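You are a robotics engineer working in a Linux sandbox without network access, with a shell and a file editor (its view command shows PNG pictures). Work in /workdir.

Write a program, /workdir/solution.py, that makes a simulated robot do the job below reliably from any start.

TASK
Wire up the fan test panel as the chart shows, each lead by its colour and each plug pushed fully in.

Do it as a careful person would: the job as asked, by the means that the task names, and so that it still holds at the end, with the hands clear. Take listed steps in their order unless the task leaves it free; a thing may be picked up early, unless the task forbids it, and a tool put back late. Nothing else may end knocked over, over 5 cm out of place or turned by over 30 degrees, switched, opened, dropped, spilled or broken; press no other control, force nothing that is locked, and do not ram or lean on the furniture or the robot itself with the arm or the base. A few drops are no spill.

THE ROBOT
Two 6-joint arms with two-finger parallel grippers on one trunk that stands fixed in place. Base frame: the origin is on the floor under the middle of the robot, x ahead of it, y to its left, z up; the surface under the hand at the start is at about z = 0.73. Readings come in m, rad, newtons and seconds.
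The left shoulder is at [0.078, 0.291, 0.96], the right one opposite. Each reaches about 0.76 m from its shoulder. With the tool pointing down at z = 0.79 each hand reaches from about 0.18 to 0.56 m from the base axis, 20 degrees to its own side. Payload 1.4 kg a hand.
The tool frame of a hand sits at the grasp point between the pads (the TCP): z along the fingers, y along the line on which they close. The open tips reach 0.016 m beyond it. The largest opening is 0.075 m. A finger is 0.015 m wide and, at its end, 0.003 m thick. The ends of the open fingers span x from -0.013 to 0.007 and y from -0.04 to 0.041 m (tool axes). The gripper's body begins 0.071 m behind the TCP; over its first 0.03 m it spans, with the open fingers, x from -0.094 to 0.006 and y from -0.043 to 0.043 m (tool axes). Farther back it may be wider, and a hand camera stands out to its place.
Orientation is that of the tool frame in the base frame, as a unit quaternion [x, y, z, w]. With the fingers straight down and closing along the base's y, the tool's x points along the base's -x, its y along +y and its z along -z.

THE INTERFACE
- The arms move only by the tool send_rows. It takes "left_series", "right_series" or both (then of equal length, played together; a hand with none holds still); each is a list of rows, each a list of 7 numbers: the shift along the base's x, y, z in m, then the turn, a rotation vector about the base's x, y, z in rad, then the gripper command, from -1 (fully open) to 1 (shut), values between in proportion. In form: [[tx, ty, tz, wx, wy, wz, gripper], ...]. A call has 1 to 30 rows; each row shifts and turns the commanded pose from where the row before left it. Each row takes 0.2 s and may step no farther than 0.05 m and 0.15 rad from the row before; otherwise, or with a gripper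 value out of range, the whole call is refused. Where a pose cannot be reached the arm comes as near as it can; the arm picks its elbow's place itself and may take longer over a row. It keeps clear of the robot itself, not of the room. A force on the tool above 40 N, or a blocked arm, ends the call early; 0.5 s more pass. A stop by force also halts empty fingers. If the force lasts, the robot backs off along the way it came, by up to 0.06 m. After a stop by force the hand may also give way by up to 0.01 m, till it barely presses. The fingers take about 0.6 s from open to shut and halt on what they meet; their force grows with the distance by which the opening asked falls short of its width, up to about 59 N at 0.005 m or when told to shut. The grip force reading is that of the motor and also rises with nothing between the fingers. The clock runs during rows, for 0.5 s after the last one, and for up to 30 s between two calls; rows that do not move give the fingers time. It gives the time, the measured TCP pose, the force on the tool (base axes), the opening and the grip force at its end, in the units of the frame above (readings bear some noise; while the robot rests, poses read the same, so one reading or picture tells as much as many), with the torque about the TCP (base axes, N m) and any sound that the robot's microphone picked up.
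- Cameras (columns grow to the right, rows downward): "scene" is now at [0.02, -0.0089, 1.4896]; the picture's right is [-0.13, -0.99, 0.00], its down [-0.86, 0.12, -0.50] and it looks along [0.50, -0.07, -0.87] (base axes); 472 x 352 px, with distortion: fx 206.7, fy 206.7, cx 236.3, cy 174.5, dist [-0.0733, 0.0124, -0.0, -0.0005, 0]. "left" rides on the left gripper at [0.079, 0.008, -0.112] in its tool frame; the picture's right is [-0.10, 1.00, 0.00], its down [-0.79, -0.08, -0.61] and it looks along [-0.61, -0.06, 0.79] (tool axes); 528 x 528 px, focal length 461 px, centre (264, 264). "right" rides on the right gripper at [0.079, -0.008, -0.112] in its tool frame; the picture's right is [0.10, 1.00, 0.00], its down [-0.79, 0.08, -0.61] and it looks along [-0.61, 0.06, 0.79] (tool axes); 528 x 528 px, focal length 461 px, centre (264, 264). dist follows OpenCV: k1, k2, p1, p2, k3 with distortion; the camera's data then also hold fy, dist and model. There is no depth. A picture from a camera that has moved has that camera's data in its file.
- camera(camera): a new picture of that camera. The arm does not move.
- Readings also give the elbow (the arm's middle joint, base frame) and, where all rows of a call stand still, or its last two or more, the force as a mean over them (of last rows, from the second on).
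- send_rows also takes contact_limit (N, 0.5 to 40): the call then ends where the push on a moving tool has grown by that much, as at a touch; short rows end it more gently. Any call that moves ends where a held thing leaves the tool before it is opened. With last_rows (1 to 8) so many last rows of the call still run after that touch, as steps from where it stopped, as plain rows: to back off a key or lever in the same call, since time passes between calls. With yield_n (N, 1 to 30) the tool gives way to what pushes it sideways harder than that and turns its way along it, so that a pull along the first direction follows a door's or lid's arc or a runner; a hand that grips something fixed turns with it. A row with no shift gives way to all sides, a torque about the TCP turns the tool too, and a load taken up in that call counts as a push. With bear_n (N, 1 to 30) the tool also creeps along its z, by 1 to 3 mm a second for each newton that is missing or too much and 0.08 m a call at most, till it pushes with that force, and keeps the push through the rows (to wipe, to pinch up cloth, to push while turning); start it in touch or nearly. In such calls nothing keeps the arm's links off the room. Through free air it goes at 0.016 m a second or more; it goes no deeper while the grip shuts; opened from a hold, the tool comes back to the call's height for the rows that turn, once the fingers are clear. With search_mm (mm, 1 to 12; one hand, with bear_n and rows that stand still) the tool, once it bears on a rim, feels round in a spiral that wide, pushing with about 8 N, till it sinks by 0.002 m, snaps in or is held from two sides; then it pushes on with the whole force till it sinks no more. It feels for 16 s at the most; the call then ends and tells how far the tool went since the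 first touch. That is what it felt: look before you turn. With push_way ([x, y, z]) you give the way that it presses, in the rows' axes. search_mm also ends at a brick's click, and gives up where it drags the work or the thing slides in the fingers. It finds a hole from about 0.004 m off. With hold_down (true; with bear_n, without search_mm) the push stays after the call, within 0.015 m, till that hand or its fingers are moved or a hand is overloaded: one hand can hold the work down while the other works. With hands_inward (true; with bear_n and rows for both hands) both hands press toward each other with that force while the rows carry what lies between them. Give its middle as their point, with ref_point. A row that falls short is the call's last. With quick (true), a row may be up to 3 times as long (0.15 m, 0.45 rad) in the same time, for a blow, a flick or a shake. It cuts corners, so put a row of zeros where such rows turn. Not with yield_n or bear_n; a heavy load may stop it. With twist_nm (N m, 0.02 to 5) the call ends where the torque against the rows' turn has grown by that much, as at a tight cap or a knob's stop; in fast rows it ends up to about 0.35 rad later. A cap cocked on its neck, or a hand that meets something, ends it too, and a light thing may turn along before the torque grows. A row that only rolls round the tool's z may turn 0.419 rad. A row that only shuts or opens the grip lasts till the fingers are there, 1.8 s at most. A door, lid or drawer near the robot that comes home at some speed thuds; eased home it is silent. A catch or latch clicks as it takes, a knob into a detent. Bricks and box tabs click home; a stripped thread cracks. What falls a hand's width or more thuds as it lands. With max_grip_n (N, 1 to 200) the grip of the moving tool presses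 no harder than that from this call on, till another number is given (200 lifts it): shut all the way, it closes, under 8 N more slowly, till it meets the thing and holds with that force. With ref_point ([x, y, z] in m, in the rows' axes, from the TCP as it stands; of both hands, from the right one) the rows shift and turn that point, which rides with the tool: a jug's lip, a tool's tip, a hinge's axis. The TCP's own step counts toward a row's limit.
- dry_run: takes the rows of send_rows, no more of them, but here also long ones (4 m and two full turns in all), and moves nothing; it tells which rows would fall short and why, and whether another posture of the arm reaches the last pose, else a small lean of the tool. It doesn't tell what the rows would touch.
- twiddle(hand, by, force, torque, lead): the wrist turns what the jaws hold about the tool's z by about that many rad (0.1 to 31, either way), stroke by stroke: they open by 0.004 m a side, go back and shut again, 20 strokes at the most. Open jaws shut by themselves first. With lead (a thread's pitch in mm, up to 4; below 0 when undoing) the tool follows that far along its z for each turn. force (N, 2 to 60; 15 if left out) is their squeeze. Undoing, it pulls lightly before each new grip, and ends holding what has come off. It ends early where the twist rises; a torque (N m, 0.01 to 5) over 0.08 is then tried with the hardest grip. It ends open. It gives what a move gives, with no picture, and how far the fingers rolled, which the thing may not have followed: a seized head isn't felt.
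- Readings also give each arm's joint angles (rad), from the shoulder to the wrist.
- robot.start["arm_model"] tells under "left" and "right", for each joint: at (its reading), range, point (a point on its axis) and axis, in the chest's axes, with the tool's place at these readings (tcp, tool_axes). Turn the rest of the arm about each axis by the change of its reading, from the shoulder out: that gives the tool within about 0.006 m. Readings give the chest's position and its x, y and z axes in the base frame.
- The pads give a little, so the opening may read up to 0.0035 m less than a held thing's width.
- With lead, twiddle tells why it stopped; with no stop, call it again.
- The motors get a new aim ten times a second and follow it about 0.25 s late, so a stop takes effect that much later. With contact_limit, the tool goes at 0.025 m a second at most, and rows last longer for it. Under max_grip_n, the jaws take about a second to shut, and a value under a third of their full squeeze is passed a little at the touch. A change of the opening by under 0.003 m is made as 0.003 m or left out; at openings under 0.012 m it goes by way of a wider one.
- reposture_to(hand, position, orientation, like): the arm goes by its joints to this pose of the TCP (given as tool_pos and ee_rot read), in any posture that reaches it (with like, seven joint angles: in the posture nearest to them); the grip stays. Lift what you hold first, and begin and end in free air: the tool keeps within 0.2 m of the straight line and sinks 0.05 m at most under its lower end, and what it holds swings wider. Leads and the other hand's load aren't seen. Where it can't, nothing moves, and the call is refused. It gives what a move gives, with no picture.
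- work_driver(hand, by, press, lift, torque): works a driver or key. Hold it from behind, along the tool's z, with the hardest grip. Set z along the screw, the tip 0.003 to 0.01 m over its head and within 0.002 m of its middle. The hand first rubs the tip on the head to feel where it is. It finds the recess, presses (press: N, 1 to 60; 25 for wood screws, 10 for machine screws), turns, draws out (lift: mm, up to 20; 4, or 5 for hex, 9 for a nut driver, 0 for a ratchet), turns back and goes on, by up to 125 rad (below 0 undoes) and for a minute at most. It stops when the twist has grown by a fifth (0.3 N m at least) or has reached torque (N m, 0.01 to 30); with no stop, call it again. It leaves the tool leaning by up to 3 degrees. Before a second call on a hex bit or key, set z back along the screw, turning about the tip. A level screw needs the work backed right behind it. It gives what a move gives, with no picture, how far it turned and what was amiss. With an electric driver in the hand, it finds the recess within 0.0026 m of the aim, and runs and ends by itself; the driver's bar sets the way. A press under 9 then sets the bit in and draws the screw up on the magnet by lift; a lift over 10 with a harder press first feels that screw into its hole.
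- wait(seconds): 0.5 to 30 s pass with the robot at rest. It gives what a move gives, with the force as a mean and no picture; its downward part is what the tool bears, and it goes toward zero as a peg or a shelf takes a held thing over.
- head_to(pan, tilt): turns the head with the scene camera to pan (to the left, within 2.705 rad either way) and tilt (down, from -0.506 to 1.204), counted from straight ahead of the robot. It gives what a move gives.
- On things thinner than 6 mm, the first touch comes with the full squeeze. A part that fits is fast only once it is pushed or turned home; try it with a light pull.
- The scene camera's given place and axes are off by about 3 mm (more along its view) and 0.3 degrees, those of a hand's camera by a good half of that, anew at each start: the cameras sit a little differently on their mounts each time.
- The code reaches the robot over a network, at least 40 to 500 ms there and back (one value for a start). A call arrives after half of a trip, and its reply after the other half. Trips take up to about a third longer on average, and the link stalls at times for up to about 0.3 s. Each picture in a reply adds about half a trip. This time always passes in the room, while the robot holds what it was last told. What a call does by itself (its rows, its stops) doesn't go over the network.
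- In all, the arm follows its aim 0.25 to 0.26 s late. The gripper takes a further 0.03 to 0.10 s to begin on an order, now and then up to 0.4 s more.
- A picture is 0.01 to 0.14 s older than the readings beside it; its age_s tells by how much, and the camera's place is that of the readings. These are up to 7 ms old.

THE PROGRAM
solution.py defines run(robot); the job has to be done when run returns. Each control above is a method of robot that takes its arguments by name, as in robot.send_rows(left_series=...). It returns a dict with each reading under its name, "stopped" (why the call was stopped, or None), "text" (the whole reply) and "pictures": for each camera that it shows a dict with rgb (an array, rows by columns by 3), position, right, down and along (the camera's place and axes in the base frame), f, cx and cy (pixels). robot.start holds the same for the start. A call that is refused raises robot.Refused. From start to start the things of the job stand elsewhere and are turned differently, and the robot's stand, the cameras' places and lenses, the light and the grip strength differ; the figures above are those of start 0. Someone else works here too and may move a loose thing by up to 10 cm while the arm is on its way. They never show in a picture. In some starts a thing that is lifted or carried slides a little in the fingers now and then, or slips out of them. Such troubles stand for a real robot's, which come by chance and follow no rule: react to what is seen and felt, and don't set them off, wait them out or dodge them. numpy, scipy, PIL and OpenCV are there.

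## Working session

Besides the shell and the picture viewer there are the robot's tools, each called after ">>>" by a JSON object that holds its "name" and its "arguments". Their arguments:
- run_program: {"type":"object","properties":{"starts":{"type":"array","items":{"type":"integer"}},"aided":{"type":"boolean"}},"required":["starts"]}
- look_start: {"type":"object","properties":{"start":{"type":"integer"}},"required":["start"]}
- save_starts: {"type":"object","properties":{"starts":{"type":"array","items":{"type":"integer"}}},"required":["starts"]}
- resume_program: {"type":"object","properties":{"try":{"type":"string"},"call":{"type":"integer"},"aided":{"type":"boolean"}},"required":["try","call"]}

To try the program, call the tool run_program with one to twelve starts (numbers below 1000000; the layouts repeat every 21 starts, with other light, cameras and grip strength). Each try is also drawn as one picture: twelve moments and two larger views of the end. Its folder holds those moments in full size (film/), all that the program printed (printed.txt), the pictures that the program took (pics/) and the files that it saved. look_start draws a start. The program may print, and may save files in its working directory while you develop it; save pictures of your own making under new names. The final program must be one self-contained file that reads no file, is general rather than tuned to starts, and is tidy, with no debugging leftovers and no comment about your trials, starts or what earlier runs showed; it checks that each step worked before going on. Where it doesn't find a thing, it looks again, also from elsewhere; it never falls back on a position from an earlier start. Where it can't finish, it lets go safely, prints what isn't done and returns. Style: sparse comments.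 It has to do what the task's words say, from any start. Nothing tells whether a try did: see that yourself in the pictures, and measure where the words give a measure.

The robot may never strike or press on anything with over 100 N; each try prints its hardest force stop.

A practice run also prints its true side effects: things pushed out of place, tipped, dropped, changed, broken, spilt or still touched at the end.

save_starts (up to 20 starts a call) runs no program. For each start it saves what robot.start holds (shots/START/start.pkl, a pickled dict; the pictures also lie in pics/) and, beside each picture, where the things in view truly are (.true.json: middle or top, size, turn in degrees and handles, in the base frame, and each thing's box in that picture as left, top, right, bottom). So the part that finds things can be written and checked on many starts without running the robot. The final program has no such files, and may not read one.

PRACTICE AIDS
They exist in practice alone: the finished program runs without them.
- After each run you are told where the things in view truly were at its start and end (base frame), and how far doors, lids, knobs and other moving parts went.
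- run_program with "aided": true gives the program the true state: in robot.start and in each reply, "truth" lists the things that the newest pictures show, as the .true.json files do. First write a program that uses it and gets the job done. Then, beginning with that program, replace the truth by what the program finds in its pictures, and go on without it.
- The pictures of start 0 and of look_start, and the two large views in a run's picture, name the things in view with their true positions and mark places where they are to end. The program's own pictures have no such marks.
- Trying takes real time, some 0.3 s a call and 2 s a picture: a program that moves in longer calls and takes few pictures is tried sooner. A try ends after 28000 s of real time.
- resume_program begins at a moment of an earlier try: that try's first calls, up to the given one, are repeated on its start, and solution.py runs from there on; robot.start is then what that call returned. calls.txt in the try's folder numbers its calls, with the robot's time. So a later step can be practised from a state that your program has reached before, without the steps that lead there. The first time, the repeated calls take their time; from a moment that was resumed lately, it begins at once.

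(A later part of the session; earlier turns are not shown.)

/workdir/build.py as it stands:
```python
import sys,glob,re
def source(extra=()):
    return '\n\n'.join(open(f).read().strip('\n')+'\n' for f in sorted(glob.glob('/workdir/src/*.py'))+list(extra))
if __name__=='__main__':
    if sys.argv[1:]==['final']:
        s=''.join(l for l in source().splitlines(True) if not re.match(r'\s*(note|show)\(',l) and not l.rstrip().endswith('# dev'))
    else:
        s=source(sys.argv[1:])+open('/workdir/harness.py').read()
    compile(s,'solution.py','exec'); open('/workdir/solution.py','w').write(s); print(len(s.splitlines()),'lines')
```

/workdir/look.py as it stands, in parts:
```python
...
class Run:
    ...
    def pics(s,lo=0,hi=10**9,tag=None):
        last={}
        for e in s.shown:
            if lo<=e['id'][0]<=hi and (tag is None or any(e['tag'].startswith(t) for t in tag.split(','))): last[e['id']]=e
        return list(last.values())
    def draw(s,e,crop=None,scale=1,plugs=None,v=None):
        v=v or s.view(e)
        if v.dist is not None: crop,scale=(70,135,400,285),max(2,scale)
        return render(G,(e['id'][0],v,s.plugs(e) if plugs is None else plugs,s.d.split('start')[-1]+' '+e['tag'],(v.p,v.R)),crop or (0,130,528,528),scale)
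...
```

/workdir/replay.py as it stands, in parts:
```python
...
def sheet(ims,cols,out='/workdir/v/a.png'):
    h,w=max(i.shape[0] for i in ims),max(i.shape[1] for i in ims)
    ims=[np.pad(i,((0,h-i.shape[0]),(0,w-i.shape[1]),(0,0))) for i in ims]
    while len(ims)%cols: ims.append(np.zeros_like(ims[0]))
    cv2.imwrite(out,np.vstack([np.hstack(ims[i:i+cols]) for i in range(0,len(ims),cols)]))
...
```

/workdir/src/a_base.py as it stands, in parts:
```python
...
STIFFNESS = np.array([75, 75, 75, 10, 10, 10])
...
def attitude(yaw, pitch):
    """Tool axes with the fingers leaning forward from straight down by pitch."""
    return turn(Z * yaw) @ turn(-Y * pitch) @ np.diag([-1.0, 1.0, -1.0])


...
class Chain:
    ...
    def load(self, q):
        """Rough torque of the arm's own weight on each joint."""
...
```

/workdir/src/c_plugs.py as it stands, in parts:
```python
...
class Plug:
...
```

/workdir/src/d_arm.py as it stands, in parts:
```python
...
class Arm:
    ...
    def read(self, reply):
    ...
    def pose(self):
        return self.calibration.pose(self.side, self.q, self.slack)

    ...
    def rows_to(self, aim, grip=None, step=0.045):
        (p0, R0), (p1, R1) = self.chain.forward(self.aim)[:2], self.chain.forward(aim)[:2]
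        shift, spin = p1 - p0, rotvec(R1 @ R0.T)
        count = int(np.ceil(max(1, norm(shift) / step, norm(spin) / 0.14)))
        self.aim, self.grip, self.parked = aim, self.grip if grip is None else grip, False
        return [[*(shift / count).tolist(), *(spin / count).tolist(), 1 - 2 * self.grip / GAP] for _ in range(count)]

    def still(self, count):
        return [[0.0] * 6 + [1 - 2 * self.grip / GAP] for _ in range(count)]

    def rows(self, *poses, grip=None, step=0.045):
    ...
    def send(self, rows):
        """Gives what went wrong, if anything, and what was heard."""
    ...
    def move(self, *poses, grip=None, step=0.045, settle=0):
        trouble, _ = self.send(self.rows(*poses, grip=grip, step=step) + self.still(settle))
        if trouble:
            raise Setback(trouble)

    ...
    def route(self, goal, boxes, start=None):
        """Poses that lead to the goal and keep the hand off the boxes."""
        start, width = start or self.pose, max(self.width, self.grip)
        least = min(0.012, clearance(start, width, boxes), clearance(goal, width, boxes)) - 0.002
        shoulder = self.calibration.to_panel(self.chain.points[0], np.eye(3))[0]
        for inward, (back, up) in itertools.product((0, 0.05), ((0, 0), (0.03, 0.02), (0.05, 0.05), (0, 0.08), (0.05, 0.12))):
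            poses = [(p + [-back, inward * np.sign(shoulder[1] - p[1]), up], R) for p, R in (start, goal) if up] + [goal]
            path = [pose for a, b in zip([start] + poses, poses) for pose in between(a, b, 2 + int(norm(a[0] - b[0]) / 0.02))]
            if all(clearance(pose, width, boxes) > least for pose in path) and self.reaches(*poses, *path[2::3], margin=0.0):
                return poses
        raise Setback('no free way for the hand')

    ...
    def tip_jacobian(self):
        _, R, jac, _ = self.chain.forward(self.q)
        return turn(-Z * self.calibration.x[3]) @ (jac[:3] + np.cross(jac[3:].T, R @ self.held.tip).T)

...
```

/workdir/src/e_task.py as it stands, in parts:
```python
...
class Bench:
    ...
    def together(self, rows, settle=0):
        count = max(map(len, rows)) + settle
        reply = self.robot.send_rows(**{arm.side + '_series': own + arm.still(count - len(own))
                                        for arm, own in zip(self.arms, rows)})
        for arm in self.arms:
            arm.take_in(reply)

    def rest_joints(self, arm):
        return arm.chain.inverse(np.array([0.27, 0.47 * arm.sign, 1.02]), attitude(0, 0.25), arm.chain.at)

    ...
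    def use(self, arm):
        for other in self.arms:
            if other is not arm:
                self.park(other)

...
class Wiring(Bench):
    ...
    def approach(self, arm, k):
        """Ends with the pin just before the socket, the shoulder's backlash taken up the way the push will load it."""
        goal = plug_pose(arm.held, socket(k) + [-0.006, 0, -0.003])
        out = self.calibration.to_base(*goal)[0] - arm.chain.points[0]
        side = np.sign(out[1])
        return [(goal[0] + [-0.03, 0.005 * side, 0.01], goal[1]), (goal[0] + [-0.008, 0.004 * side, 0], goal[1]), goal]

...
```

```bash
cd /workdir && awk '/#19[0-9] /&&!f{f=1} f{print} /#221 /{exit}' runs/011_start2/notes.txt | grep -vE '^fits|camera|send_rows' | cut -c1-150
```

```text
      left at [-52.46 -70.59  49.88] lag [ -0.89  28.68 -36.34  12.16  -2.81  -1.47] F [-6.6  7.2  0.6] w 11.900 
left look [ 0.68  0.28  0.18  0.12 -0.07 -0.09] at [-50.77 -70.54  49.78]
held [-19.05  -0.43  26.59] [-0.84  0.    0.54] tip [ -5.82 -70.75  39.85]
steer [-5.82  4.25 -2.15] error [ 1.59 -1.86]
      left at [-50.87 -69.56  48.24] lag [ -0.8   24.74 -29.38  10.34   4.92   1.39] F [-2.4  2.3  1.1] w 11.900 
steer [-5.91  5.34 -3.68] error [ 0.6  -0.35]
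      left at [-46.24 -68.16  50.05] lag [  3.38  23.48 -24.39  17.    -6.5    1.51] F [-3.7  1.   0.6] w 11.900 
left look [-0.88 -0.45 -0.59  0.05 -0.01 -0.09] at [-46.02 -68.79  49.05]
held [-19.12  -0.39  26.51] [-0.84 -0.    0.54] tip [ -0.92 -68.58  39.96]
steer [-0.92  6.42 -2.04] error [-6.42  2.04]
      left at [-46.94 -70.18  50.75] lag [  6.77  -8.59 -24.22  18.74 -23.25   1.53] F [ 6.1 -8.9 -3.5] w 11.900 
steer [-1.91  4.7  -0.72] error [-4.7   0.72]
      left at [-46.92 -74.46  54.79] lag [  8.78  -6.82 -23.88  23.57 -24.05   1.45] F [ 4.2 -6.4 -1.7] w 11.900 
steer [-1.95 -0.26  3.04] error [ 0.26 -3.04]
      left at [-46.75 -74.71  55.25] lag [  8.92  15.61 -27.61  27.87 -23.14   1.56] F [ 2.2 -4.3 -0.8] w 11.900 
steer [-1.77 -0.55  3.57] error [ 0.55 -3.57]
      left at [-46.28 -73.81  54.05] lag [ 11.22  15.57 -32.4   33.09 -21.2    0.54] F [ 6.9 -7.3 -1.7] w 11.900 
test touched -1.775 tip [-1.31  0.42  2.34] 
      left at [-55.51 -71.02  51.25] lag [ -2.48  32.48 -43.05  17.03   1.14  -2.43] F [-6.2  5.7  0.6] w 11.900 
left look [ 0.73  0.32  0.55 -0.03 -0.06  0.03] at [-53.79 -70.59  51.45]
held [-20.37  -0.19  27.76] [-0.84 -0.01  0.54] tip [ -7.33 -70.91  40.33]
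steer [-7.33  4.09 -1.67] error [ 3.22 -3.25]
      left at [-53.97 -68.23  47.57] lag [ -0.75  26.3  -34.84  11.92   7.85  -0.42] F [-9.8  8.4 -0.3] w 11.900 
steer [-7.53  6.77 -5.65] error [0.73 0.73]
      left at [-53.58 -68.07  47.31] lag [ -0.13 -10.74 -33.17  11.76  10.41  -0.37] F [-1.3  0.8 -2.2] w 11.900 
steer [-7.14  6.95 -5.9 ] error [0.15 1.21]
      left at [-53.46 -68.2   49.99] lag [ -0.13  -8.32 -32.92   8.06  10.44  -0.41] F [-1.4  0.4 -2.8] w 11.900 
steer [-7.    6.82 -3.17] error [ 0.15 -1.46]
      left at [-46.08 -66.76  56.36] lag [  5.12  -1.37 -32.07  22.9   -8.73   1.77] F [-2.9  1.9 -1.1] w 11.900 
left look [-0.76 -0.51 -0.42  0.04  0.   -0.04] at [-45.97 -67.54  55.52]
held [-20.27  -0.21  27.71] [-0.84 -0.    0.54] tip [  0.69 -67.09  45.77]
steer [0.69 7.91 3.77] error [-7.91 -3.77]
      left at [-46.76 -70.48  56.06] lag [ 10.    13.92 -32.62  31.12 -28.11   3.54] F [-3.1  1.7  1.4] w 11.900 
steer [-0.24  4.28  3.65] error [-4.28 -3.65]
      left at [-47.2  -74.73  56.6 ] lag [ 10.21  17.32 -30.73  38.4  -36.73   1.5 ] F [-0.8  0.  -0.4] w 11.900 
steer [-0.75 -0.56  3.9 ] error [ 0.56 -3.9 ]
      left at [-47.74 -75.98  56.42] lag [ 10.51  22.66 -28.44  37.7  -29.45   1.62] F [-10.6   9.1   0.5] w 11.900 
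steer [-1.35 -2.05  3.49] error [ 2.05 -3.49]
      left at [-46.74 -75.36  57.57] lag [ 14.67  23.48 -24.49  33.73 -21.19   4.56] F [ 2.1 -3.1 -1.1] w 11.900 
test touched -1.350 tip [-0.4  -1.58  4.45] 
      left at [-57.66 -70.51  49.02] lag [ -2.2   25.67 -38.01  11.34   1.88  -1.02] F [-8.6  9.1  1.3] w 11.900 
left look [ 0.66  0.49 -0.01 -0.   -0.01  0.03] at [-55.5  -70.15  49.6 ]
held [-21.28  -0.34  28.98] [-0.85 -0.01  0.53] tip [ -7.68 -70.56  37.82]
steer [-7.68  4.44 -5.98] error [3.23 0.88]
      left at [-54.92 -69.41  52.48] lag [ -0.36  -7.88 -25.55   0.14   9.46  -0.96] F [ 4.7 -6.1 -1.6] w 11.900 
steer [-7.06  5.42 -2.96] error [ 1.64 -1.74]
      left at [-53.31 -69.55  54.1 ] lag [ -1.07  12.92 -24.98   4.37   8.68   0.99] F [ 2.6 -4.2 -0.4] w 11.900 
steer [-5.35  5.34 -0.91] error [ 0.01 -2.68]
      left at [-53.48 -69.57  53.73] lag [ -1.72  17.66 -25.13   4.49   8.63   0.98] F [-0.2  1.2  0.8] w 11.900 
steer [-5.52  5.32 -1.3 ] error [ 0.21 -2.41]
      left at [-46.24 -67.55  56.3 ] lag [  4.62  17.66 -23.56  22.07 -12.13   0.86] F [-2.5  2.4  1. ] w 11.900 
left look [-0.54 -0.38 -0.34  0.05  0.01 -0.04] at [-46.   -67.96  55.69]
held [-21.24  -0.35  28.88] [-0.85 -0.01  0.53] tip [  2.14 -67.39  45.85]
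steer [2.14 7.61 2.05] error [-7.61 -2.05]
      left at [-47.05 -70.53  55.67] lag [  8.87  -8.3  -19.93  23.74 -31.11   0.97] F [ 2.  -2.8 -2.8] w 11.900 
steer [0.94 4.44 1.31] error [-4.44 -1.31]
      left at [-46.94 -76.58  60.96] lag [ 10.    -4.05 -15.09  28.44 -28.35   0.98] F [ 5.9 -7.4 -1.7] w 11.900 
steer [ 0.98 -2.56  6.31] error [ 2.56 -6.31]
      left at [-46.47 -75.59  61.28] lag [  6.57  20.53 -16.66  28.64   0.75  -1.01] F [-7.1  6.3  1. ] w 11.900 
steer [ 1.52 -1.23  6.94] error [ 1.23 -6.94]
      left at [-46.4  -74.47  60.1 ] lag [  9.22  20.71 -21.72  32.5   -0.45   2.04] F [ 5.1 -7.9 -0.1] w 11.900 
test touched 1.520 tip [ 1.59 -0.12  7.56] 
```

```bash
cd /workdir && cat > x6.py <<'E'
def run(robot):
    job = Wiring(robot)
    job.together([arm.rows_to(job.rest_joints(arm), grip=0) for arm in job.arms])
    job.calibration.x[:4] = 0.55, 0, 0.73, 0
    held = Plug('red', np.array([-0.019, 0, 0.027]), np.array([-0.83, 0, 0.56]))
    for arm, k in ((0, 8), (0, 2), (1, 11), (1, 6)):
        arm = job.arms[arm]; arm.held = held; job.use(arm)
        up = Z * 0.03
        poses = [(p + up - 0.012 * X, R) for p, R in job.approach(arm, k)]
        def go(rows, tag):
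            q0, t0 = arm.q, arm.tip
            arm.send(rows)
            print(arm.side, k, '%-9s' % tag, 'dq', ((arm.q - q0) * 1000).round(1), 'lag', (arm.lag * 1000).round(1), 'tip', ((arm.tip - t0) * 1000).round(1))
        def nudge(j, d, tag):
            aim = arm.aim.copy(); aim[j] += d / 1000
            go(arm.rows_to(aim), tag); go(arm.still(1), '')
        arm.move((np.array([-0.2, 0.3 * arm.sign, 0.2]), attitude(0, 0.3)), (poses[0][0] + [-0.04, 0, 0.03], poses[0][1]))
        go(arm.rows(*poses, step=0.03), 'approach')
        print('   off', ((arm.pose[0] - poses[-1][0]) * 1000).round(1), 'q', arm.q.round(2), 'load', arm.chain.load(arm.q).round(1))
        for _ in range(3): go(arm.still(1), '')
        for _ in range(3): nudge(1, 3, 'sh+3')
        for _ in range(3): nudge(2, -4, 'el-4')
        for d in (8, 8, -8, -8, -8): nudge(4, d, 'wy%+d' % d)
        for _ in range(2):
            for f in (1.0, 0.0):
                base = arm.aim - arm.push; arm.push = arm.tip_jacobian()[0] / STIFFNESS * f
                go(arm.rows_to(base + arm.push), 'F%.0f' % f); go(arm.still(1), '')
        for _ in range(5): nudge(1, -8, 'sh-8')
        arm.move((poses[0][0] + [-0.04, 0, 0.03], poses[0][1]), (np.array([-0.2, 0.3 * arm.sign, 0.2]), attitude(0, 0.3)))
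        arm.held = None
E
python3 - <<'E'
s=open('/workdir/src/d_arm.py').read()
s=s.replace("((0, 0), (0.03, 0.02), (0.05, 0.05), (0, 0.08), (0.05, 0.12))","((0, 0), (0.03, 0.02), (0.05, 0.05), (0, 0.08), (0.05, 0.12), (-0.04, 0.02), (-0.08, 0.02))")
open('/workdir/src/d_arm.py','w').write(s)
E
python3 build.py x6.py
```

```text
1740 lines
```

>>> {"name": "run_program", "arguments": {"starts": [2,4], "aided": true}}

```text
start 2: the program ran to its end; ended at 224 s after 187 calls; force stops 0; side effects: none; picture: runs/013_start2/film.png
truly, at the start (base frame, m): yellow test lead middle [0.346, 0.46, 0.733]; yellow test plug middle [0.48, 0.452, 0.736], turned -108.0 degrees; yellow test plug middle [0.46, 0.387, 0.736], turned -108.0 degrees; red test lead middle [0.316, 0.264, 0.733]; red test plug middle [0.449, 0.288, 0.736], turned -94.0 degrees; red test plug middle [0.444, 0.22, 0.736], turned -94.0 degrees; green test lead middle [0.266, 0.125, 0.734]; green test plug middle [0.401, 0.137, 0.736], turned -100.0 degrees; green test plug middle [0.39, 0.07, 0.736], turned -102.0 degrees; black test lead middle [0.347, 0.082, 0.733]; black test plug middle [0.482, 0.069, 0.736], turned -110.0 degrees; black test plug middle [0.458, 0.006, 0.736], turned -110.0 degrees; white test lead middle [0.35, -0.074, 0.733]; white test plug middle [0.479, -0.033, 0.736], turned -87.0 degrees; white test plug middle [0.482, -0.101, 0.736], turned -87.0 degrees; blue test lead middle [0.3, -0.278, 0.733]
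truly, at the end (base frame, m): yellow test lead middle [0.346, 0.46, 0.733]; yellow test plug middle [0.48, 0.452, 0.736], turned -108.0 degrees; yellow test plug middle [0.46, 0.387, 0.736], turned -108.0 degrees; red test lead middle [0.316, 0.264, 0.733]; red test plug middle [0.449, 0.288, 0.736], turned -94.0 degrees; red test plug middle [0.444, 0.22, 0.736], turned -94.0 degrees; green test lead middle [0.266, 0.125, 0.734]; green test plug middle [0.401, 0.137, 0.736], turned -100.0 degrees; green test plug middle [0.39, 0.07, 0.736], turned -102.0 degrees; black test lead middle [0.347, 0.082, 0.733]; black test plug middle [0.482, 0.069, 0.736], turned -110.0 degrees; black test plug middle [0.458, 0.006, 0.736], turned -110.0 degrees; white test lead middle [0.35, -0.074, 0.733]; white test plug middle [0.479, -0.033, 0.736], turned -87.0 degrees; white test plug middle [0.482, -0.101, 0.736], turned -87.0 degrees; blue test lead middle [0.3, -0.278, 0.733]
1  0.1  0.   0.  -0. ] lag [-3.  10.3 -2.9 -2.6  0.3 -3.4] tip [-0.  -0.  -0.1]
right 6 wy-8      dq [ 0.6  0.1 -0.8  1.3 -2.3  2.1] lag [-3.6 10.2 -2.1 -4.  -5.4 -5.5] tip [-0.3  0.4 -0.1]
right 6           dq [-0.3  0.4 -0.  -0.2  0.  -2. ] lag [-3.4  9.8 -2.1 -3.8 -5.4 -3.5] tip [-0.  -0.  -0.2]
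right 6 wy-8      dq [ 0.5 -0.   0.4  0.3 -5.1 -0. ] lag [-3.9  9.8 -2.5 -4.1 -8.3 -3.5] tip [-0.6  0.7 -0.5]
right 6           dq [-1.4 -0.5 -0.4 -0.2 -0.2  0. ] lag [-2.5 10.3 -2.1 -3.9 -8.2 -3.6] tip [0.2 0.2 0.4]
right 6 F1        dq [-1.6  0.9 -1.5 -4.9  0.5 -0.1] lag [-0.8  9.4 -0.6  0.9 -8.6 -3.5] tip [1.7 0.2 0.6]
right 6           dq [-0.4  0.3  0.1 -1.3  0.  -0.1] lag [-0.4  9.1 -0.7  2.2 -8.6 -3.4] tip [ 0.3 -0.1 -0.1]
right 6 F0        dq [ 1.4  0.2 -0.1  2.8 -0.1 -1. ] lag [-1.8  8.9 -0.6 -0.6 -8.5 -2.4] tip [-0.5 -0.4 -0.4]
right 6           dq [-0.  -0.9  0.5  0.1 -2.1  1. ] lag [-1.8  9.9 -1.1 -0.6 -6.4 -3.4] tip [-0.2  0.3  0.2]
right 6 F1        dq [-1.3  0.5 -0.4 -6.8  0.2 -0.1] lag [-0.5  9.3 -0.7  6.2 -6.6 -3.4] tip [1.3 1.  0.6]
right 6           dq [-0.1  0.1 -0.1 -0.1  0.   0. ] lag [-0.4  9.2 -0.5  6.3 -6.6 -3.4] tip [0.1 0.  0. ]
right 6 F0        dq [ 1.1  0.2 -0.4  8.6 -2.1  0.1] lag [-1.5  9.  -0.2 -2.3 -4.6 -3.4] tip [-1.7 -0.9 -1.1]
right 6           dq [-0.2  0.  -0.  -0.   0.1 -0. ] lag [-1.2  9.  -0.1 -2.2 -4.6 -3.4] tip [0. 0. 0.]
right 6 sh-8      dq [-0.3  0.  -0.6  2.3 -0.2  0. ] lag [-0.9  1.   0.5 -4.5 -4.4 -3.4] tip [-0.3 -0.2 -0.1]
right 6           dq [-0.1  0.1 -0.1 -0.1  0.   0. ] lag [-0.8  0.9  0.7 -4.4 -4.4 -3.5] tip [0.1 0.  0. ]
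right 6 sh-8      dq [ 0.5 -0.8  0.6  0.1 -1.9 -0. ] lag [-1.3 -6.3  0.  -4.5 -2.5 -3.4] tip [-0.3  0.3  0.1]
right 6           dq [-0.7 -0.1 -0.2 -0.2 -0.1  0. ] lag [-0.6 -6.2  0.2 -4.3 -2.4 -3.5] tip [0.1 0.1 0.1]
right 6 sh-8      dq [ 1.3 -0.  -0.  -0.   1.9  0. ] lag [ -1.9 -14.2   0.3  -4.3  -4.3  -3.5] tip [ 0.2 -0.3  0.2]
right 6           dq [ 0.2 -0.1 -0.2 -0.1 -0.1  0. ] lag [ -2.1 -14.1   0.5  -4.2  -4.3  -3.5] tip [0.1 0.1 0.1]
right 6 sh-8      dq [-0.6 -5.2  0.9 -0.  -1.8 -0. ] lag [ -1.6 -16.9  -0.4  -4.2  -2.4  -3.5] tip [0.2 0.6 2.4]
right 6           dq [-0.6 -0.1 -0.5 -1.5 -0.8 -0.1] lag [ -0.9 -16.9   0.   -2.6  -1.7  -3.4] tip [0.3 0.5 0.3]
right 6 sh-8      dq [ 0.3 -7.1  0.2 -0.6 -0.1  0.1] lag [ -1.2 -17.7  -0.2  -2.   -1.6  -3.5] tip [0.9 0.8 3.9]
right 6           dq [-0.1  0.1  0.1  0.   0.  -0. ] lag [ -1.1 -17.9  -0.3  -2.1  -1.6  -3.5] tip [-0.  -0.  -0.1]

start 4: the program ran to its end; ended at 165 s after 187 calls; force stops 0; side effects: none; picture: runs/013_start4/film.png
truly, at the start (base frame, m): yellow test lead middle [0.266, 0.446, 0.734]; yellow test plug middle [0.384, 0.38, 0.736], turned -103.0 degrees; red test lead middle [0.336, 0.348, 0.733]; red test plug middle [0.463, 0.309, 0.736], turned -123.0 degrees; red test plug middle [0.431, 0.248, 0.736], turned -123.0 degrees; green test lead middle [0.343, 0.19, 0.733]; green test plug middle [0.478, 0.193, 0.736], turned -103.0 degrees; green test plug middle [0.462, 0.127, 0.736], turned -103.0 degrees; black test lead middle [0.339, 0.081, 0.733]; black test plug middle [0.473, 0.063, 0.736], turned -112.0 degrees; black test plug middle [0.447, 0.0, 0.736], turned -112.0 degrees; white test lead middle [0.314, -0.094, 0.734]; white test plug middle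 [0.433, -0.046, 0.736], turned -85.0 degrees; white test plug middle [0.453, -0.106, 0.737], turned -86.0 degrees; blue test lead middle [0.328, -0.132, 0.733]; blue test plug middle [0.459, -0.171, 0.736], turned -123.0 degrees
truly, at the end (base frame, m): yellow test lead middle [0.266, 0.446, 0.734]; yellow test plug middle [0.401, 0.449, 0.736], turned -102.0 degrees; yellow test plug middle [0.384, 0.38, 0.736], turned -103.0 degrees; red test lead middle [0.336, 0.348, 0.733]; red test plug middle [0.463, 0.309, 0.736], turned -123.0 degrees; red test plug middle [0.431, 0.248, 0.736], turned -123.0 degrees; green test lead middle [0.343, 0.19, 0.733]; green test plug middle [0.478, 0.193, 0.736], turned -103.0 degrees; green test plug middle [0.462, 0.127, 0.736], turned -103.0 degrees; black test lead middle [0.339, 0.081, 0.733]; black test plug middle [0.473, 0.063, 0.736], turned -112.0 degrees; black test plug middle [0.447, 0.0, 0.736], turned -112.0 degrees; white test lead middle [0.314, -0.094, 0.734]; white test plug middle [0.433, -0.046, 0.736], turned -85.0 degrees; white test plug middle [0.453, -0.106, 0.737], turned -86.0 degrees; blue test lead middle [0.328, -0.132, 0.733]
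] lag [-4.5  8.2 -2.1  2.7 -2.7 -3.5] tip [0. 0. 0.]
right 6 wy-8      dq [-0.1 -0.2  0.1  0.2 -1.9 -0. ] lag [-4.4  8.4 -2.2  2.6 -8.8 -3.5] tip [-0.2  0.3 -0.1]
right 6           dq [ 0.1  0.1  0.1  0.1 -0.  -0. ] lag [-4.5  8.3 -2.3  2.5 -8.7 -3.5] tip [-0.1 -0.  -0.1]
right 6 wy-8      dq [ -1.    0.1   0.4   0.3 -14.3  -1. ] lag [-3.6  8.1 -2.7  2.2 -2.4 -2.5] tip [-1.4  2.  -1.1]
right 6           dq [-0.4 -0.   0.1  0.1  0.1 -0. ] lag [-3.2  8.1 -2.7  2.2 -2.5 -2.5] tip [ 0.1 -0.2 -0. ]
right 6 F1        dq [ -1.4  -0.1   3.4 -16.5   3.8   0.1] lag [-1.9  8.2 -6.1 18.7 -6.3 -2.6] tip [2.9 0.5 1.1]
right 6           dq [ 0.  -0.2  0.   0.1  0.  -0. ] lag [-1.9  8.4 -6.1 18.6 -6.3 -2.6] tip [0.  0.  0.1]
right 6 F0        dq [ 1.4  0.3  0.2  7.   0.2 -0. ] lag [-3.3  8.1 -6.3 11.6 -6.5 -2.5] tip [-1.3 -1.1 -1.1]
right 6           dq [ 0.1  0.1  0.1  0.1 -0.  -0. ] lag [-3.4  8.  -6.4 11.5 -6.5 -2.5] tip [-0.1 -0.  -0.1]
right 6 F1        dq [-1.9  0.3  0.  -3.1 -0.1  0. ] lag [-1.4  7.8 -6.4 14.6 -6.4 -2.6] tip [0.6 0.2 0.2]
right 6           dq [ 0.   0.2 -0.2 -0.3 -0.   0. ] lag [-1.5  7.6 -6.2 14.8 -6.4 -2.6] tip [0.1 0.1 0. ]
right 6 F0        dq [-0.2 -0.  -0.1  4.9 -4.   0. ] lag [-1.3  7.6 -6.   9.9 -2.4 -2.6] tip [-1.2 -0.1 -0.8]
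right 6           dq [ 0.7  0.  -0.1 -0.1  1.8  0.1] lag [-1.9  7.6 -5.9 10.  -4.2 -2.7] tip [ 0.2 -0.3  0.2]
right 6 sh-8      dq [ 1.9 -1.   0.5  3.8  0.2 -2.1] lag [-3.8  0.6 -6.4  6.3 -4.4 -0.5] tip [-0.7 -0.6 -0. ]
right 6           dq [-1.1  0.5  0.1 -0.1  0.3  1.9] lag [-2.8  0.1 -6.6  6.3 -4.7 -2.5] tip [-0.1 -0.1 -0.3]
right 6 sh-8      dq [-1.4 -1.6  2.6 -1.4 -2.3 -1.9] lag [-1.4 -6.3 -9.2  7.8 -2.4 -0.6] tip [-0.4  0.2  0. ]
right 6           dq [ 0.1  0.1  0.3  0.2 -0.   2. ] lag [-1.5 -6.4 -9.5  7.5 -2.4 -2.6] tip [-0.2 -0.1 -0.2]
right 6 sh-8      dq [ 2.1 -0.8 -0.1  3.2  0.1 -0. ] lag [ -3.6 -13.7  -9.5   4.3  -2.4  -2.5] tip [-0.5 -0.4  0.1]
right 6           dq [-1.5  0.3 -0.1 -0.2  0.4 -0.1] lag [ -2.1 -14.   -9.3   4.6  -2.9  -2.5] tip [ 0.1 -0.  -0.1]
right 6 sh-8      dq [-1.  -6.2 -0.2  5.2 -0.2  0. ] lag [ -1.1 -15.8  -9.1  -0.6  -2.7  -2.5] tip [-0.1 -0.2  2.8]
right 6           dq [ 1.6 -3.4 -0.1 -1.3  0.1  0. ] lag [ -2.7 -12.4  -9.    0.6  -2.7  -2.5] tip [0.7 0.5 2. ]
right 6 sh-8      dq [ 0.6 -6.1 -0.5 -1.1 -0.2 -0.1] lag [ -3.3 -14.4  -8.5   1.7  -2.5  -2.5] tip [1.  0.9 3.6]
right 6           dq [-2.   0.3 -0.6 -0.6 -0.1  0.1] lag [ -1.3 -14.6  -7.9   2.3  -2.4  -2.5] tip [0.2 0.2 0.2]
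```

```bash
cd /workdir; sed -E 's/ +/ /g; s/\[ /[/g' runs/013_start2/printed.txt | head -92 | cut -c1-120
```

```text
left 8 approach dq [-120.5 225. -241.9 -22.9 -40.2 -118.8] lag [-4.3 22.1 -16.1 6.6 -9.3 -0.5] tip [72.1 12.5 -41.2]
 off [0.7 1.2 3.6] q [0.79 1.02 1.04 0.62 2.01 0.69] load [0. 12. 5.4 0.8 -0.2 0. ]
left 8 dq [-0.2 0.3 -0.6 0.3 0.1 1.9] lag [-4. 21.8 -15.5 6.3 -9.4 -2.4] tip [0.1 0. 0. ]
left 8 dq [-0.1 0.1 -0.1 -0.2 0. 0. ] lag [-3.9 21.7 -15.4 6.4 -9.4 -2.4] tip [0.1 0. 0. ]
left 8 dq [-0. -0. 0. 0. 0. -2.] lag [-3.9 21.7 -15.4 6.4 -9.4 -0.4] tip [0. 0. -0.]
left 8 sh+3 dq [0.9 4.2 0. -0.5 0.2 2. ] lag [-4.8 20.5 -15.4 6.9 -9.6 -2.5] tip [-0.4 0.4 -2.4]
left 8 dq [-0.9 -0.3 -0.1 0.1 -0.3 0. ] lag [-3.9 20.9 -15.4 6.8 -9.3 -2.5] tip [0. -0.1 0.2]
left 8 sh+3 dq [-0.2 4.4 -0.4 0.4 0.2 -0.1] lag [-3.7 19.5 -15. 6.4 -9.5 -2.4] tip [-0.4 0.6 -2.4]
left 8 dq [0. 0. 0. 0. 0. 0.] lag [-3.7 19.5 -15. 6.4 -9.5 -2.4] tip [0. 0. 0.]
left 8 sh+3 dq [-1.1 5.5 -5.2 3.6 -5.3 -0. ] lag [-2.7 17. -9.8 2.8 -4.3 -2.4] tip [-0.3 -0.2 -2.1]
left 8 dq [-0.1 -0.1 -0.1 -0.1 0. 0. ] lag [-2.6 17.1 -9.7 2.9 -4.3 -2.4] tip [0.1 0. 0.1]
left 8 el-4 dq [0.2 7.2 -13.7 4.2 -0.1 0.1] lag [-2.7 10. 0. -1.3 -4.2 -2.5] tip [1.3 -1.4 0.1]
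left 8 dq [-0.1 0.4 -1.2 0.6 0. -0.1] lag [-2.6 9.5 1.2 -1.9 -4.2 -2.4] tip [0.1 -0.1 0.1]
left 8 el-4 dq [-0.5 0.5 -4.3 3.4 0. 0.1] lag [-2.2 9. 1.5 -5.4 -4.3 -2.5] tip [0.4 -0.1 0.8]
left 8 dq [-0.1 -0.1 -0.1 -0.1 0. 0. ] lag [-2.1 9.1 1.6 -5.3 -4.3 -2.5] tip [0.1 0. 0.1]
left 8 el-4 dq [0.3 -0.1 -0.1 -0. -0.1 0. ] lag [-2.4 9.2 -2.3 -5.2 -4.2 -2.5] tip [0. -0.1 0.1]
left 8 dq [0. 0. 0. 0. 0. 0.] lag [-2.4 9.2 -2.3 -5.2 -4.2 -2.5] tip [0. 0. 0.]
left 8 wy+8 dq [-0.7 0.2 -0. -0.1 0.2 -0. ] lag [-1.7 9. -2.2 -5.1 3.6 -2.5] tip [0.1 0.2 -0.1]
left 8 dq [-0.1 0.1 -0.1 -0.1 0. -2. ] lag [-1.6 8.9 -2.1 -4.9 3.6 -0.5] tip [0.1 0.1 0. ]
left 8 wy+8 dq [0.9 -0.1 -4.5 2.6 6.8 2. ] lag [-2.5 9. 2.4 -7.5 4.8 -2.5] tip [1.3 0.5 1.8]
left 8 dq [0. 0.4 -0.3 0. 0.1 -0. ] lag [-2.5 8.7 2.6 -7.5 4.8 -2.5] tip [0. 0. -0.1]
left 8 wy-8 dq [-0.1 0.1 0.5 -5.6 0.1 -2.1] lag [-2.4 8.5 2.2 -2. -3.3 -0.4] tip [0.8 -0.8 0.3]
left 8 dq [-0.2 0.2 -0. -0.1 0. 0. ] lag [-2.2 8.3 2.2 -1.9 -3.4 -0.4] tip [0. 0. -0.1]
left 8 wy-8 dq [-0.4 -0. 0.1 0.2 -1.9 2. ] lag [-1.8 8.4 2. -2. -9.5 -2.4] tip [-0.3 -0.3 -0.2]
left 8 dq [0.2 -0. 0. 0. -0.1 0. ] lag [-2. 8.4 2. -2.1 -9.4 -2.4] tip [-0. -0. -0.]
left 8 wy-8 dq [1.8 0.7 -5.4 6.3 -9.1 -1.9] lag [-3.8 7.7 7.4 -8.3 -8.4 -0.5] tip [-1. -1.4 0.2]
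left 8 dq [-1.5 1.6 -1.7 0.5 0.5 -0.2] lag [-2.3 6.2 9.1 -8.8 -8.9 -0.3] tip [0.1 0. -0.4]
left 8 F1 dq [-2.9 -0.3 0.1 -9.7 0. -0. ] lag [0.6 6.5 9. 0.9 -8.9 -0.3] tip [2.5 -0.6 1.2]
left 8 dq [-0.4 -0.1 0.1 0.2 -0.4 0.1] lag [1. 6.6 8.9 0.7 -8.4 -0.4] tip [0.1 0.1 -0. ]
left 8 F0 dq [1.4 0.4 0.1 2.9 -2.9 -1. ] lag [-0.4 6.2 8.8 -2.2 -5.6 0.7] tip [-0.9 0.1 -0.8]
left 8 dq [0.2 -0.1 -0.1 -0.1 0.2 -0. ] lag [-0.7 6.3 8.9 -2.1 -5.8 0.7] tip [0.1 -0. 0.1]
left 8 F1 dq [-1.4 0.7 -0.7 -4. 3. 0.1] lag [0.7 5.6 9.6 1.9 -8.8 0.6] tip [1. -0.3 0.4]
left 8 dq [0. -0.2 0.7 -1.2 0.1 -0.1] lag [0.7 5.8 8.9 3.1 -8.8 0.7] tip [0.1 -0.1 0. ]
left 8 F0 dq [2.5 -0.3 -0.1 7. -1.4 1.1] lag [-1.9 6. 9. -3.9 -7.4 -0.4] tip [-1.3 0.9 -0.7]
left 8 dq [0. 0.4 -0. -0.2 -0.1 -1. ] lag [-1.9 5.7 9. -3.7 -7.4 0.6] tip [-0. 0. -0.2]
left 8 sh-8 dq [-1.6 -0.7 -0.2 0.1 -1.8 -0.1] lag [-0.3 -1.6 9.2 -3.9 -5.6 0.6] tip [-0.1 -0.4 0.4]
left 8 dq [0.1 0.3 0.1 0. -0.1 0. ] lag [-0.4 -1.9 9.1 -3.9 -5.5 0.6] tip [-0.1 0.1 -0.2]
left 8 sh-8 dq [-0.1 0.1 4.6 -3.5 -0. 0.1] lag [-0.3 -10. 4.5 -0.4 -5.5 0.5] tip [-0.4 0.4 -1.3]
left 8 dq [0.1 0.1 0.1 0.1 -0. -0. ] lag [-0.4 -10.1 4.4 -0.5 -5.5 0.6] tip [-0.1 0. -0.1]
left 8 sh-8 dq [1.1 -1.8 1.3 2.2 2.1 -0.2] lag [-1.5 -16.3 3.1 -2.7 -7.6 0.7] tip [-0.2 0.8 0.5]
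left 8 dq [-0.4 -0.1 -0.1 -0.1 -1.9 -0. ] lag [-1.1 -16.3 3.2 -2.6 -5.7 0.7] tip [-0.2 -0.3 -0. ]
left 8 sh-8 dq [-1.2 -3.5 -0.7 -0.5 0.1 0.1] lag [0.1 -20.8 3.9 -2.1 -5.7 0.7] tip [0.6 -0.6 2.3]
left 8 dq [0.9 -0.8 0.5 -0.1 -0.4 0.1] lag [-0.8 -20. 3.4 -2. -5.3 0.6] tip [-0. -0.1 0.3]
left 8 sh-8 dq [0.7 -4.7 -0.8 1.9 0.2 -0. ] lag [-1.5 -23.3 4.3 -4. -5.6 0.6] tip [0.4 -0.3 2.9]
left 8 dq [-0.8 -0.9 0.2 -0.3 -0.2 0.1] lag [-0.7 -22.4 4. -3.7 -5.4 0.6] tip [0.1 -0.1 0.5]
left 2 approach dq [-77.3 301.6 -228.9 -81.8 -35.3 -62.9] lag [-4. 14.9 -14.4 7. -5.2 0.2] tip [69.2 7.2 -40.4]
 off [-1.6 1.3 -0.5] q [0.28 0.49 2.02 0.03 1.73 0.22] load [0. 8.3 4.6 1. -0.1 0. ]
left 2 dq [-1.1 3.5 -3.6 -0.5 -0.4 0.1] lag [-2.8 11.4 -10.8 7.5 -4.8 0. ] tip [1. 0.2 -0.3]
left 2 dq [-0. -0.1 -0.2 -0.1 0. -0. ] lag [-2.8 11.5 -10.7 7.6 -4.9 0. ] tip [0.1 0. 0.1]
left 2 dq [-0.2 -0. 0. 0. 0.1 -0. ] lag [-2.6 11.5 -10.7 7.6 -4.9 0.1] tip [0. 0.1 -0. ]
left 2 sh+3 dq [0.1 3. -2. 0.2 0. -0. ] lag [-2.7 11.6 -8.7 7.4 -5. 0.1] tip [0.2 -0.1 -0.7]
left 2 dq [-0.1 0.1 -0.2 -0.1 0. 0. ] lag [-2.6 11.5 -8.5 7.5 -5. 0.1] tip [0.1 -0. 0. ]
left 2 sh+3 dq [0. 0. 0. 0. 0. 0.] lag [-2.6 14.5 -8.5 7.5 -5. 0.1] tip [0. 0. 0.]
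left 2 dq [0. 0. 0. 0. 0. 0.] lag [-2.6 14.5 -8.5 7.5 -5. 0.1] tip [0. 0. 0.]
left 2 sh+3 dq [1.3 5.1 -1. 5.7 0.3 -0.1] lag [-3.9 12.3 -7.6 1.8 -5.2 0.2] tip [-1.7 0.5 -2.8]
left 2 dq [-0. -0.1 -0.2 -0.1 0. -0. ] lag [-3.9 12.4 -7.4 1.9 -5.3 0.2] tip [0.1 -0. 0.1]
left 2 el-4 dq [-0.5 3.2 -8.5 3.3 0.2 -0.1] lag [-3.4 9.2 -2.9 -1.4 -5.4 0.2] tip [2. -0.5 0.8]
left 2 dq [0.1 0.1 -0.2 -0.2 -0.1 0. ] lag [-3.5 9.1 -2.7 -1.2 -5.4 0.2] tip [0.1 -0. 0. ]
left 2 el-4 dq [0.4 -0.2 -0.6 -0.3 -0.1 0.1] lag [-3.9 9.3 -6.2 -0.9 -5.2 0.2] tip [0.3 -0.1 0.4]
left 2 dq [-0.4 -0.4 0.1 -0.1 0.1 -0. ] lag [-3.5 9.7 -6.3 -0.8 -5.4 0.2] tip [0. 0. 0.2]
left 2 el-4 dq [0.1 0.2 -0.9 0.2 0. -0. ] lag [-3.6 9.5 -9.4 -1.1 -5.4 0.2] tip [0.3 -0.1 0.2]
left 2 dq [-0.1 0.1 -0.2 -0.1 0. 0. ] lag [-3.5 9.3 -9.2 -0.9 -5.4 0.2] tip [0.1 -0. 0. ]
left 2 wy+8 dq [-1.4 0.4 -0.3 -0.3 -0.2 0.1] lag [-2.1 8.9 -8.9 -0.6 2.9 0.1] tip [0.2 0.1 -0.1]
left 2 dq [-0.1 0.1 -0.2 -0.1 0. 0. ] lag [-2.1 8.8 -8.7 -0.5 2.9 0.1] tip [0.1 0. 0. ]
left 2 wy+8 dq [0. -0.5 -1.4 0.5 5. 2. ] lag [-2.1 9.3 -7.3 -1. 5.8 -1.9] tip [0.7 0.8 0.8]
left 2 dq [-0.1 0.1 -0.2 -0.1 0. 0. ] lag [-2. 9.2 -7.1 -0.8 5.8 -1.9] tip [0.1 -0. 0. ]
left 2 wy-8 dq [1.1 0.1 -0.2 -0.1 0.3 -0.1] lag [-3.1 9. -6.9 -0.7 -2.5 -1.8] tip [0.1 0. 0. ]
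left 2 dq [-0.8 -0.2 -0.1 -0. -0.4 0.1] lag [-2.3 9.2 -6.9 -0.7 -2.1 -1.9] tip [0. -0.1 0.1]
left 2 wy-8 dq [0.1 0.1 -0.2 -0.2 -3.1 0. ] lag [-2.5 9.2 -6.7 -0.5 -7. -1.9] tip [-0. -0.6 -0. ]
left 2 dq [0. 0. 0. 0. 0. 0.] lag [-2.5 9.2 -6.7 -0.5 -7. -1.9] tip [0. 0. 0.]
left 2 wy-8 dq [-0.9 0.1 -0.2 -0.1 -8.7 -2.1] lag [-1.5 9.1 -6.5 -0.4 -6.4 0.2] tip [-0.2 -1.5 -0.2]
left 2 dq [0. 0. 0. 0. 0. 0.] lag [-1.5 9.1 -6.5 -0.4 -6.4 0.2] tip [0. 0. 0.]
left 2 F1 dq [-0.9 0.2 -3.9 -8. -2.4 0.1] lag [-0.6 8.8 -2.6 7.6 -3.9 0.1] tip [3.2 -0.9 2.3]
left 2 dq [-0.5 -0.2 -2.7 0.3 0.2 -0.1] lag [-0.1 9.1 0.1 7.3 -4.1 0.1] tip [1.1 -0. 1. ]
left 2 F0 dq [0.4 0.2 -0.1 6.9 -0.2 0. ] lag [-0.5 8.8 0.2 0.5 -4. 0.1] tip [-1.5 0.4 -1.1]
left 2 dq [1. 0.2 0. -0. 0.4 -0.1] lag [-1.5 8.6 0.2 0.5 -4.4 0.2] tip [-0. 0.1 -0.1]
left 2 F1 dq [-0.2 -0.9 0.1 -6.7 1.4 0.1] lag [-1.3 9.5 0. 7.2 -5.7 0. ] tip [1.6 -0.2 1.4]
left 2 dq [-0.6 -0.2 -0.1 -0.1 -1.8 -0.1] lag [-0.6 9.7 0.2 7.3 -4. 0.1] tip [0. -0.4 0.1]
left 2 F0 dq [-0.4 1.1 -0.1 2.7 0.1 -0. ] lag [-0.2 8.5 0.2 4.5 -4.1 0.1] tip [-0.8 0.2 -0.9]
left 2 dq [0. 0. 0. 0. 0. 0.] lag [-0.2 8.5 0.2 4.5 -4.1 0.1] tip [0. 0. 0.]
left 2 sh-8 dq [1.1 -0.4 -0.3 1.9 0.4 -0.1] lag [-1.3 0.9 0.6 2.7 -4.4 0.2] tip [-0.2 0.1 0. ]
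left 2 dq [-0.1 0.4 -0.2 -0.2 -0. 0. ] lag [-1.2 0.6 0.8 2.9 -4.4 0.2] tip [0.1 -0. -0.1]
left 2 sh-8 dq [-1.4 -1.1 -0.4 4.1 -1.2 -0. ] lag [0.2 -6.3 1.1 -1.2 -3.3 0.2] tip [-0.6 0.1 0.1]
left 2 dq [0.3 0.3 0.5 -0.8 -2.1 0.1] lag [-0.1 -6.6 0.6 -0.4 -1.2 0.1] tip [-0.1 -0.4 -0.2]
left 2 sh-8 dq [1.5 -0.9 -0. -1.1 2.2 -0. ] lag [-1.7 -13.7 0.7 0.7 -3.3 0.2] tip [0.5 0.3 0.6]
left 2 dq [0.4 -0. -0.3 0.8 -0.2 0. ] lag [-2.1 -13.7 0.9 -0.2 -3.2 0.1] tip [-0.1 -0. -0. ]
left 2 sh-8 dq [-2.2 -7.9 -0.5 2.7 -5.9 -0. ] lag [0.1 -13.8 1.5 -2.9 2.8 0.1] tip [0.6 -1.4 3.3]
left 2 dq [1. -3.5 0.7 -0.5 1.7 0.1] lag [-0.8 -10.4 0.7 -2.4 1.1 0. ] tip [0.5 0.2 1.5]
left 2 sh-8 dq [0.1 -4.5 -0.6 0.8 -0. -0. ] lag [-0.9 -13.9 1.4 -3.2 1.1 0.1] tip [0.7 -0.2 2.2]
left 2 dq [0.2 0. -0. -0. -0.1 0. ] lag [-1.1 -13.9 1.4 -3.1 1.2 0.1] tip [0. -0. 0.]
right 11 approach dq [-81.7 302.6 -228.5 -84.4 -37.1 -59. ] lag [-0.5 13.1 -8.9 -2.5 -2.9 -1.9] tip [69.9 -8.6 -40.8]
 off [-1.6 -2.3 -0.6] q [0.27 0.49 2.02 0.04 1.73 0.23] load [0. 8.3 4.6 1. -0.1 0. ]
```

```bash
cd /workdir && grep -n -B22 -A3 'left the fingers' runs/011_start4/notes.txt | cut -c1-150; grep -n -B24 -A3 'stopped in front' runs/011_start4/notes.txt | cut -c1-150 | grep -v camera
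```

```text
899-found [-130.12 -277.71    6.18  -27.35    1.  ] [ -92.62 -220.64    6.24  -32.43    0.88]
900-cover blue 32
901-PLAN blue COM [ -79.96 -228.68    6.18] -32.427  try 0
902-   #299 send_rows t=417.2 
903-      right at [-110.49 -213.83   42.73] lag [  2.37  17.28   7.95 -29.38   1.64  -1.89] F [0.5 0.3 2. ] w 26.500 
904-   #300 camera t=None 
905-right look [-0.14 -0.83 -1.18  0.1   0.09 -0.07] at [-110.77 -215.19   41.56]
906-hover 0.825 [-0.71  0.22  0.27] -0.189
907-   #301 send_rows t=418.8 
908-      right at [-101.82 -209.89   22.17] lag [  0.26  20.22  12.81  -0.7   -6.97 -10.09] F [-0.5  0.2  3.8] w 26.600 
909-reached [5.81 1.33 5.17]
910-   #302 send_rows t=419.6 
911-      right at [-102.35 -209.65   22.18] lag [  2.02  19.87  12.63  12.94 -11.27 -16.01] F [-0.1 -0.7  2.9] w 26.600 
912-reached [5.27 1.57 5.18]
913-   #303 send_rows t=420.4 
914-      right at [-102.3  -209.98   22.26] lag [  0.36  20.25  12.48  12.21 -11.25 -13.99] F [0.5 0.4 2.2] w 26.600 
915-   #304 send_rows t=421.4 
916-      right at [ -99.6  -210.57   23.38] lag [  0.94  20.43  12.26  22.   -22.12 -18.98] F [-0.1  0.8  4.5] w 12.000 
917-   #305 send_rows t=423.0 
918-      right at [-108.83 -193.43   90.67] lag [  4.4  -21.79   9.31  69.   -27.95 -18.76] F [ 4.3 -1.5 -5.5] w 0.700 
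919-   #306 camera t=None 
920-right look [ 2.19  1.09  0.93  0.21 -0.31 -0.26] at [-106.48 -192.71   91.71]
921:SETBACK the plug has left the fingers
922-   #307 send_rows t=425.4 
923-      right at [-172.62 -241.14  175.73] lag [ -5.62  18.39 -10.22  -3.4  -20.64  -9.78] F [-7.7 -1.  -1.8] w 75.000 
924-   #308 camera t=None 
941-      right at [ -72.37 -247.37   18.89] lag [  4.89   5.53  14.72 -27.65  -9.54  -8.96] F [1.3 0.7 0.2] w 11.700 
942-   #314 send_rows t=434.4 
943-      right at [ -92.75 -232.5    85.54] lag [  0.51 -16.08   3.42 -20.75  -6.51  -8.46] F [-1.1 -0.5 -2.3] w 11.700 
945-right look [-0.22  1.04  0.21  0.01  0.04  0.02] at [ -92.96 -231.64   85.9 ]
946-fits 0.920 0.880 [0.   0.15 0.42]
947-held [-19.41   0.04  27.92] [-0.83  0.    0.56] tip [ -57.37 -260.25   73.41]
948-   #316 send_rows t=438.2 
949-      right at [-65.7  -38.51  44.39] lag [  10.9    17.68  -21.5  -139.87  -88.63   23.02] F [-10.1 -11.5   3.1] w 11.700 
951-right look [ 1.64 -5.76  1.09 -0.6  -0.05 -0.03] at [-64.02 -44.83  45.46]
952-fits 0.840 0.840 [-0.22  0.21  0.62]
953-held [-19.47   0.04  27.81] [-0.83  0.    0.56] tip [-18.74 -48.27  32.29]
954-steer [-18.74 -53.27  -9.71] error [37.31  3.48]
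955-   #318 send_rows t=439.6 
956-      right at [-65.45 -41.7   45.45] lag [  40.09  -27.17  -12.53 -156.27 -134.49   35.16] F [ -6.7 -11.9  -1.1] w 11.700 
957-steer [-21.18 -48.29 -13.11] error [31.27  6.17]
958-   #319 send_rows t=440.4 
959-      right at [-66.24 -39.05  47.08] lag [  58.17  -42.07   -8.28 -163.01 -190.31   42.07] F [ -0.1 -11.   -1.9] w 11.700 
960-steer [-22.68 -44.2  -13.34] error [26.64  5.89]
961-   #320 send_rows t=441.7 stopped in row 1 (right hand): the arm was blocked; the commanded pose is now the measured one
962-TROUBLE stopped in row 1 (right hand): the arm was blocked; the commanded pose is now the measured one []
963-   #321 reposture_to t=442.5 
964-      right at [-69.62 -52.34  46.88] lag [ 1.65 -0.41 -1.79 -7.61 -6.67  1.99] F [-3.2 -2.9 -0.2] w 11.700 
965:SETBACK stopped in front of the socket
966-   #322 send_rows t=443.9 
967-      right at [-105.56  -59.91   30.98] lag [ 16.83  28.01  12.24   3.55 -39.52  15.14] F [ 3.5 -0.6  3.2] w 11.700 
968-   #323 send_rows t=445.1 
```

```bash
cd /workdir && python3 - <<'E'
from look import *
r=Run('011_start4'); es=r.pics(285,335); print([(e['id'],e['tag']) for e in es])
es=[e for e in es if e['id'][0]>=296][:9]
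ims=[r.draw(e) for e in es]; sheet(ims,3)
E
```

```text
[((298, 'right'), 'lying blue'), ((300, 'right'), 'hover'), ((306, 'right'), ''), ((308, 'right'), 'lying blue'), ((310, 'right'), 'hover'), ((315, 'right'), 'held'), ((317, 'right'), 'held'), ((326, 'right'), 'lying blue'), ((328, 'right'), 'hover'), ((334, 'right'), 'held')]
```

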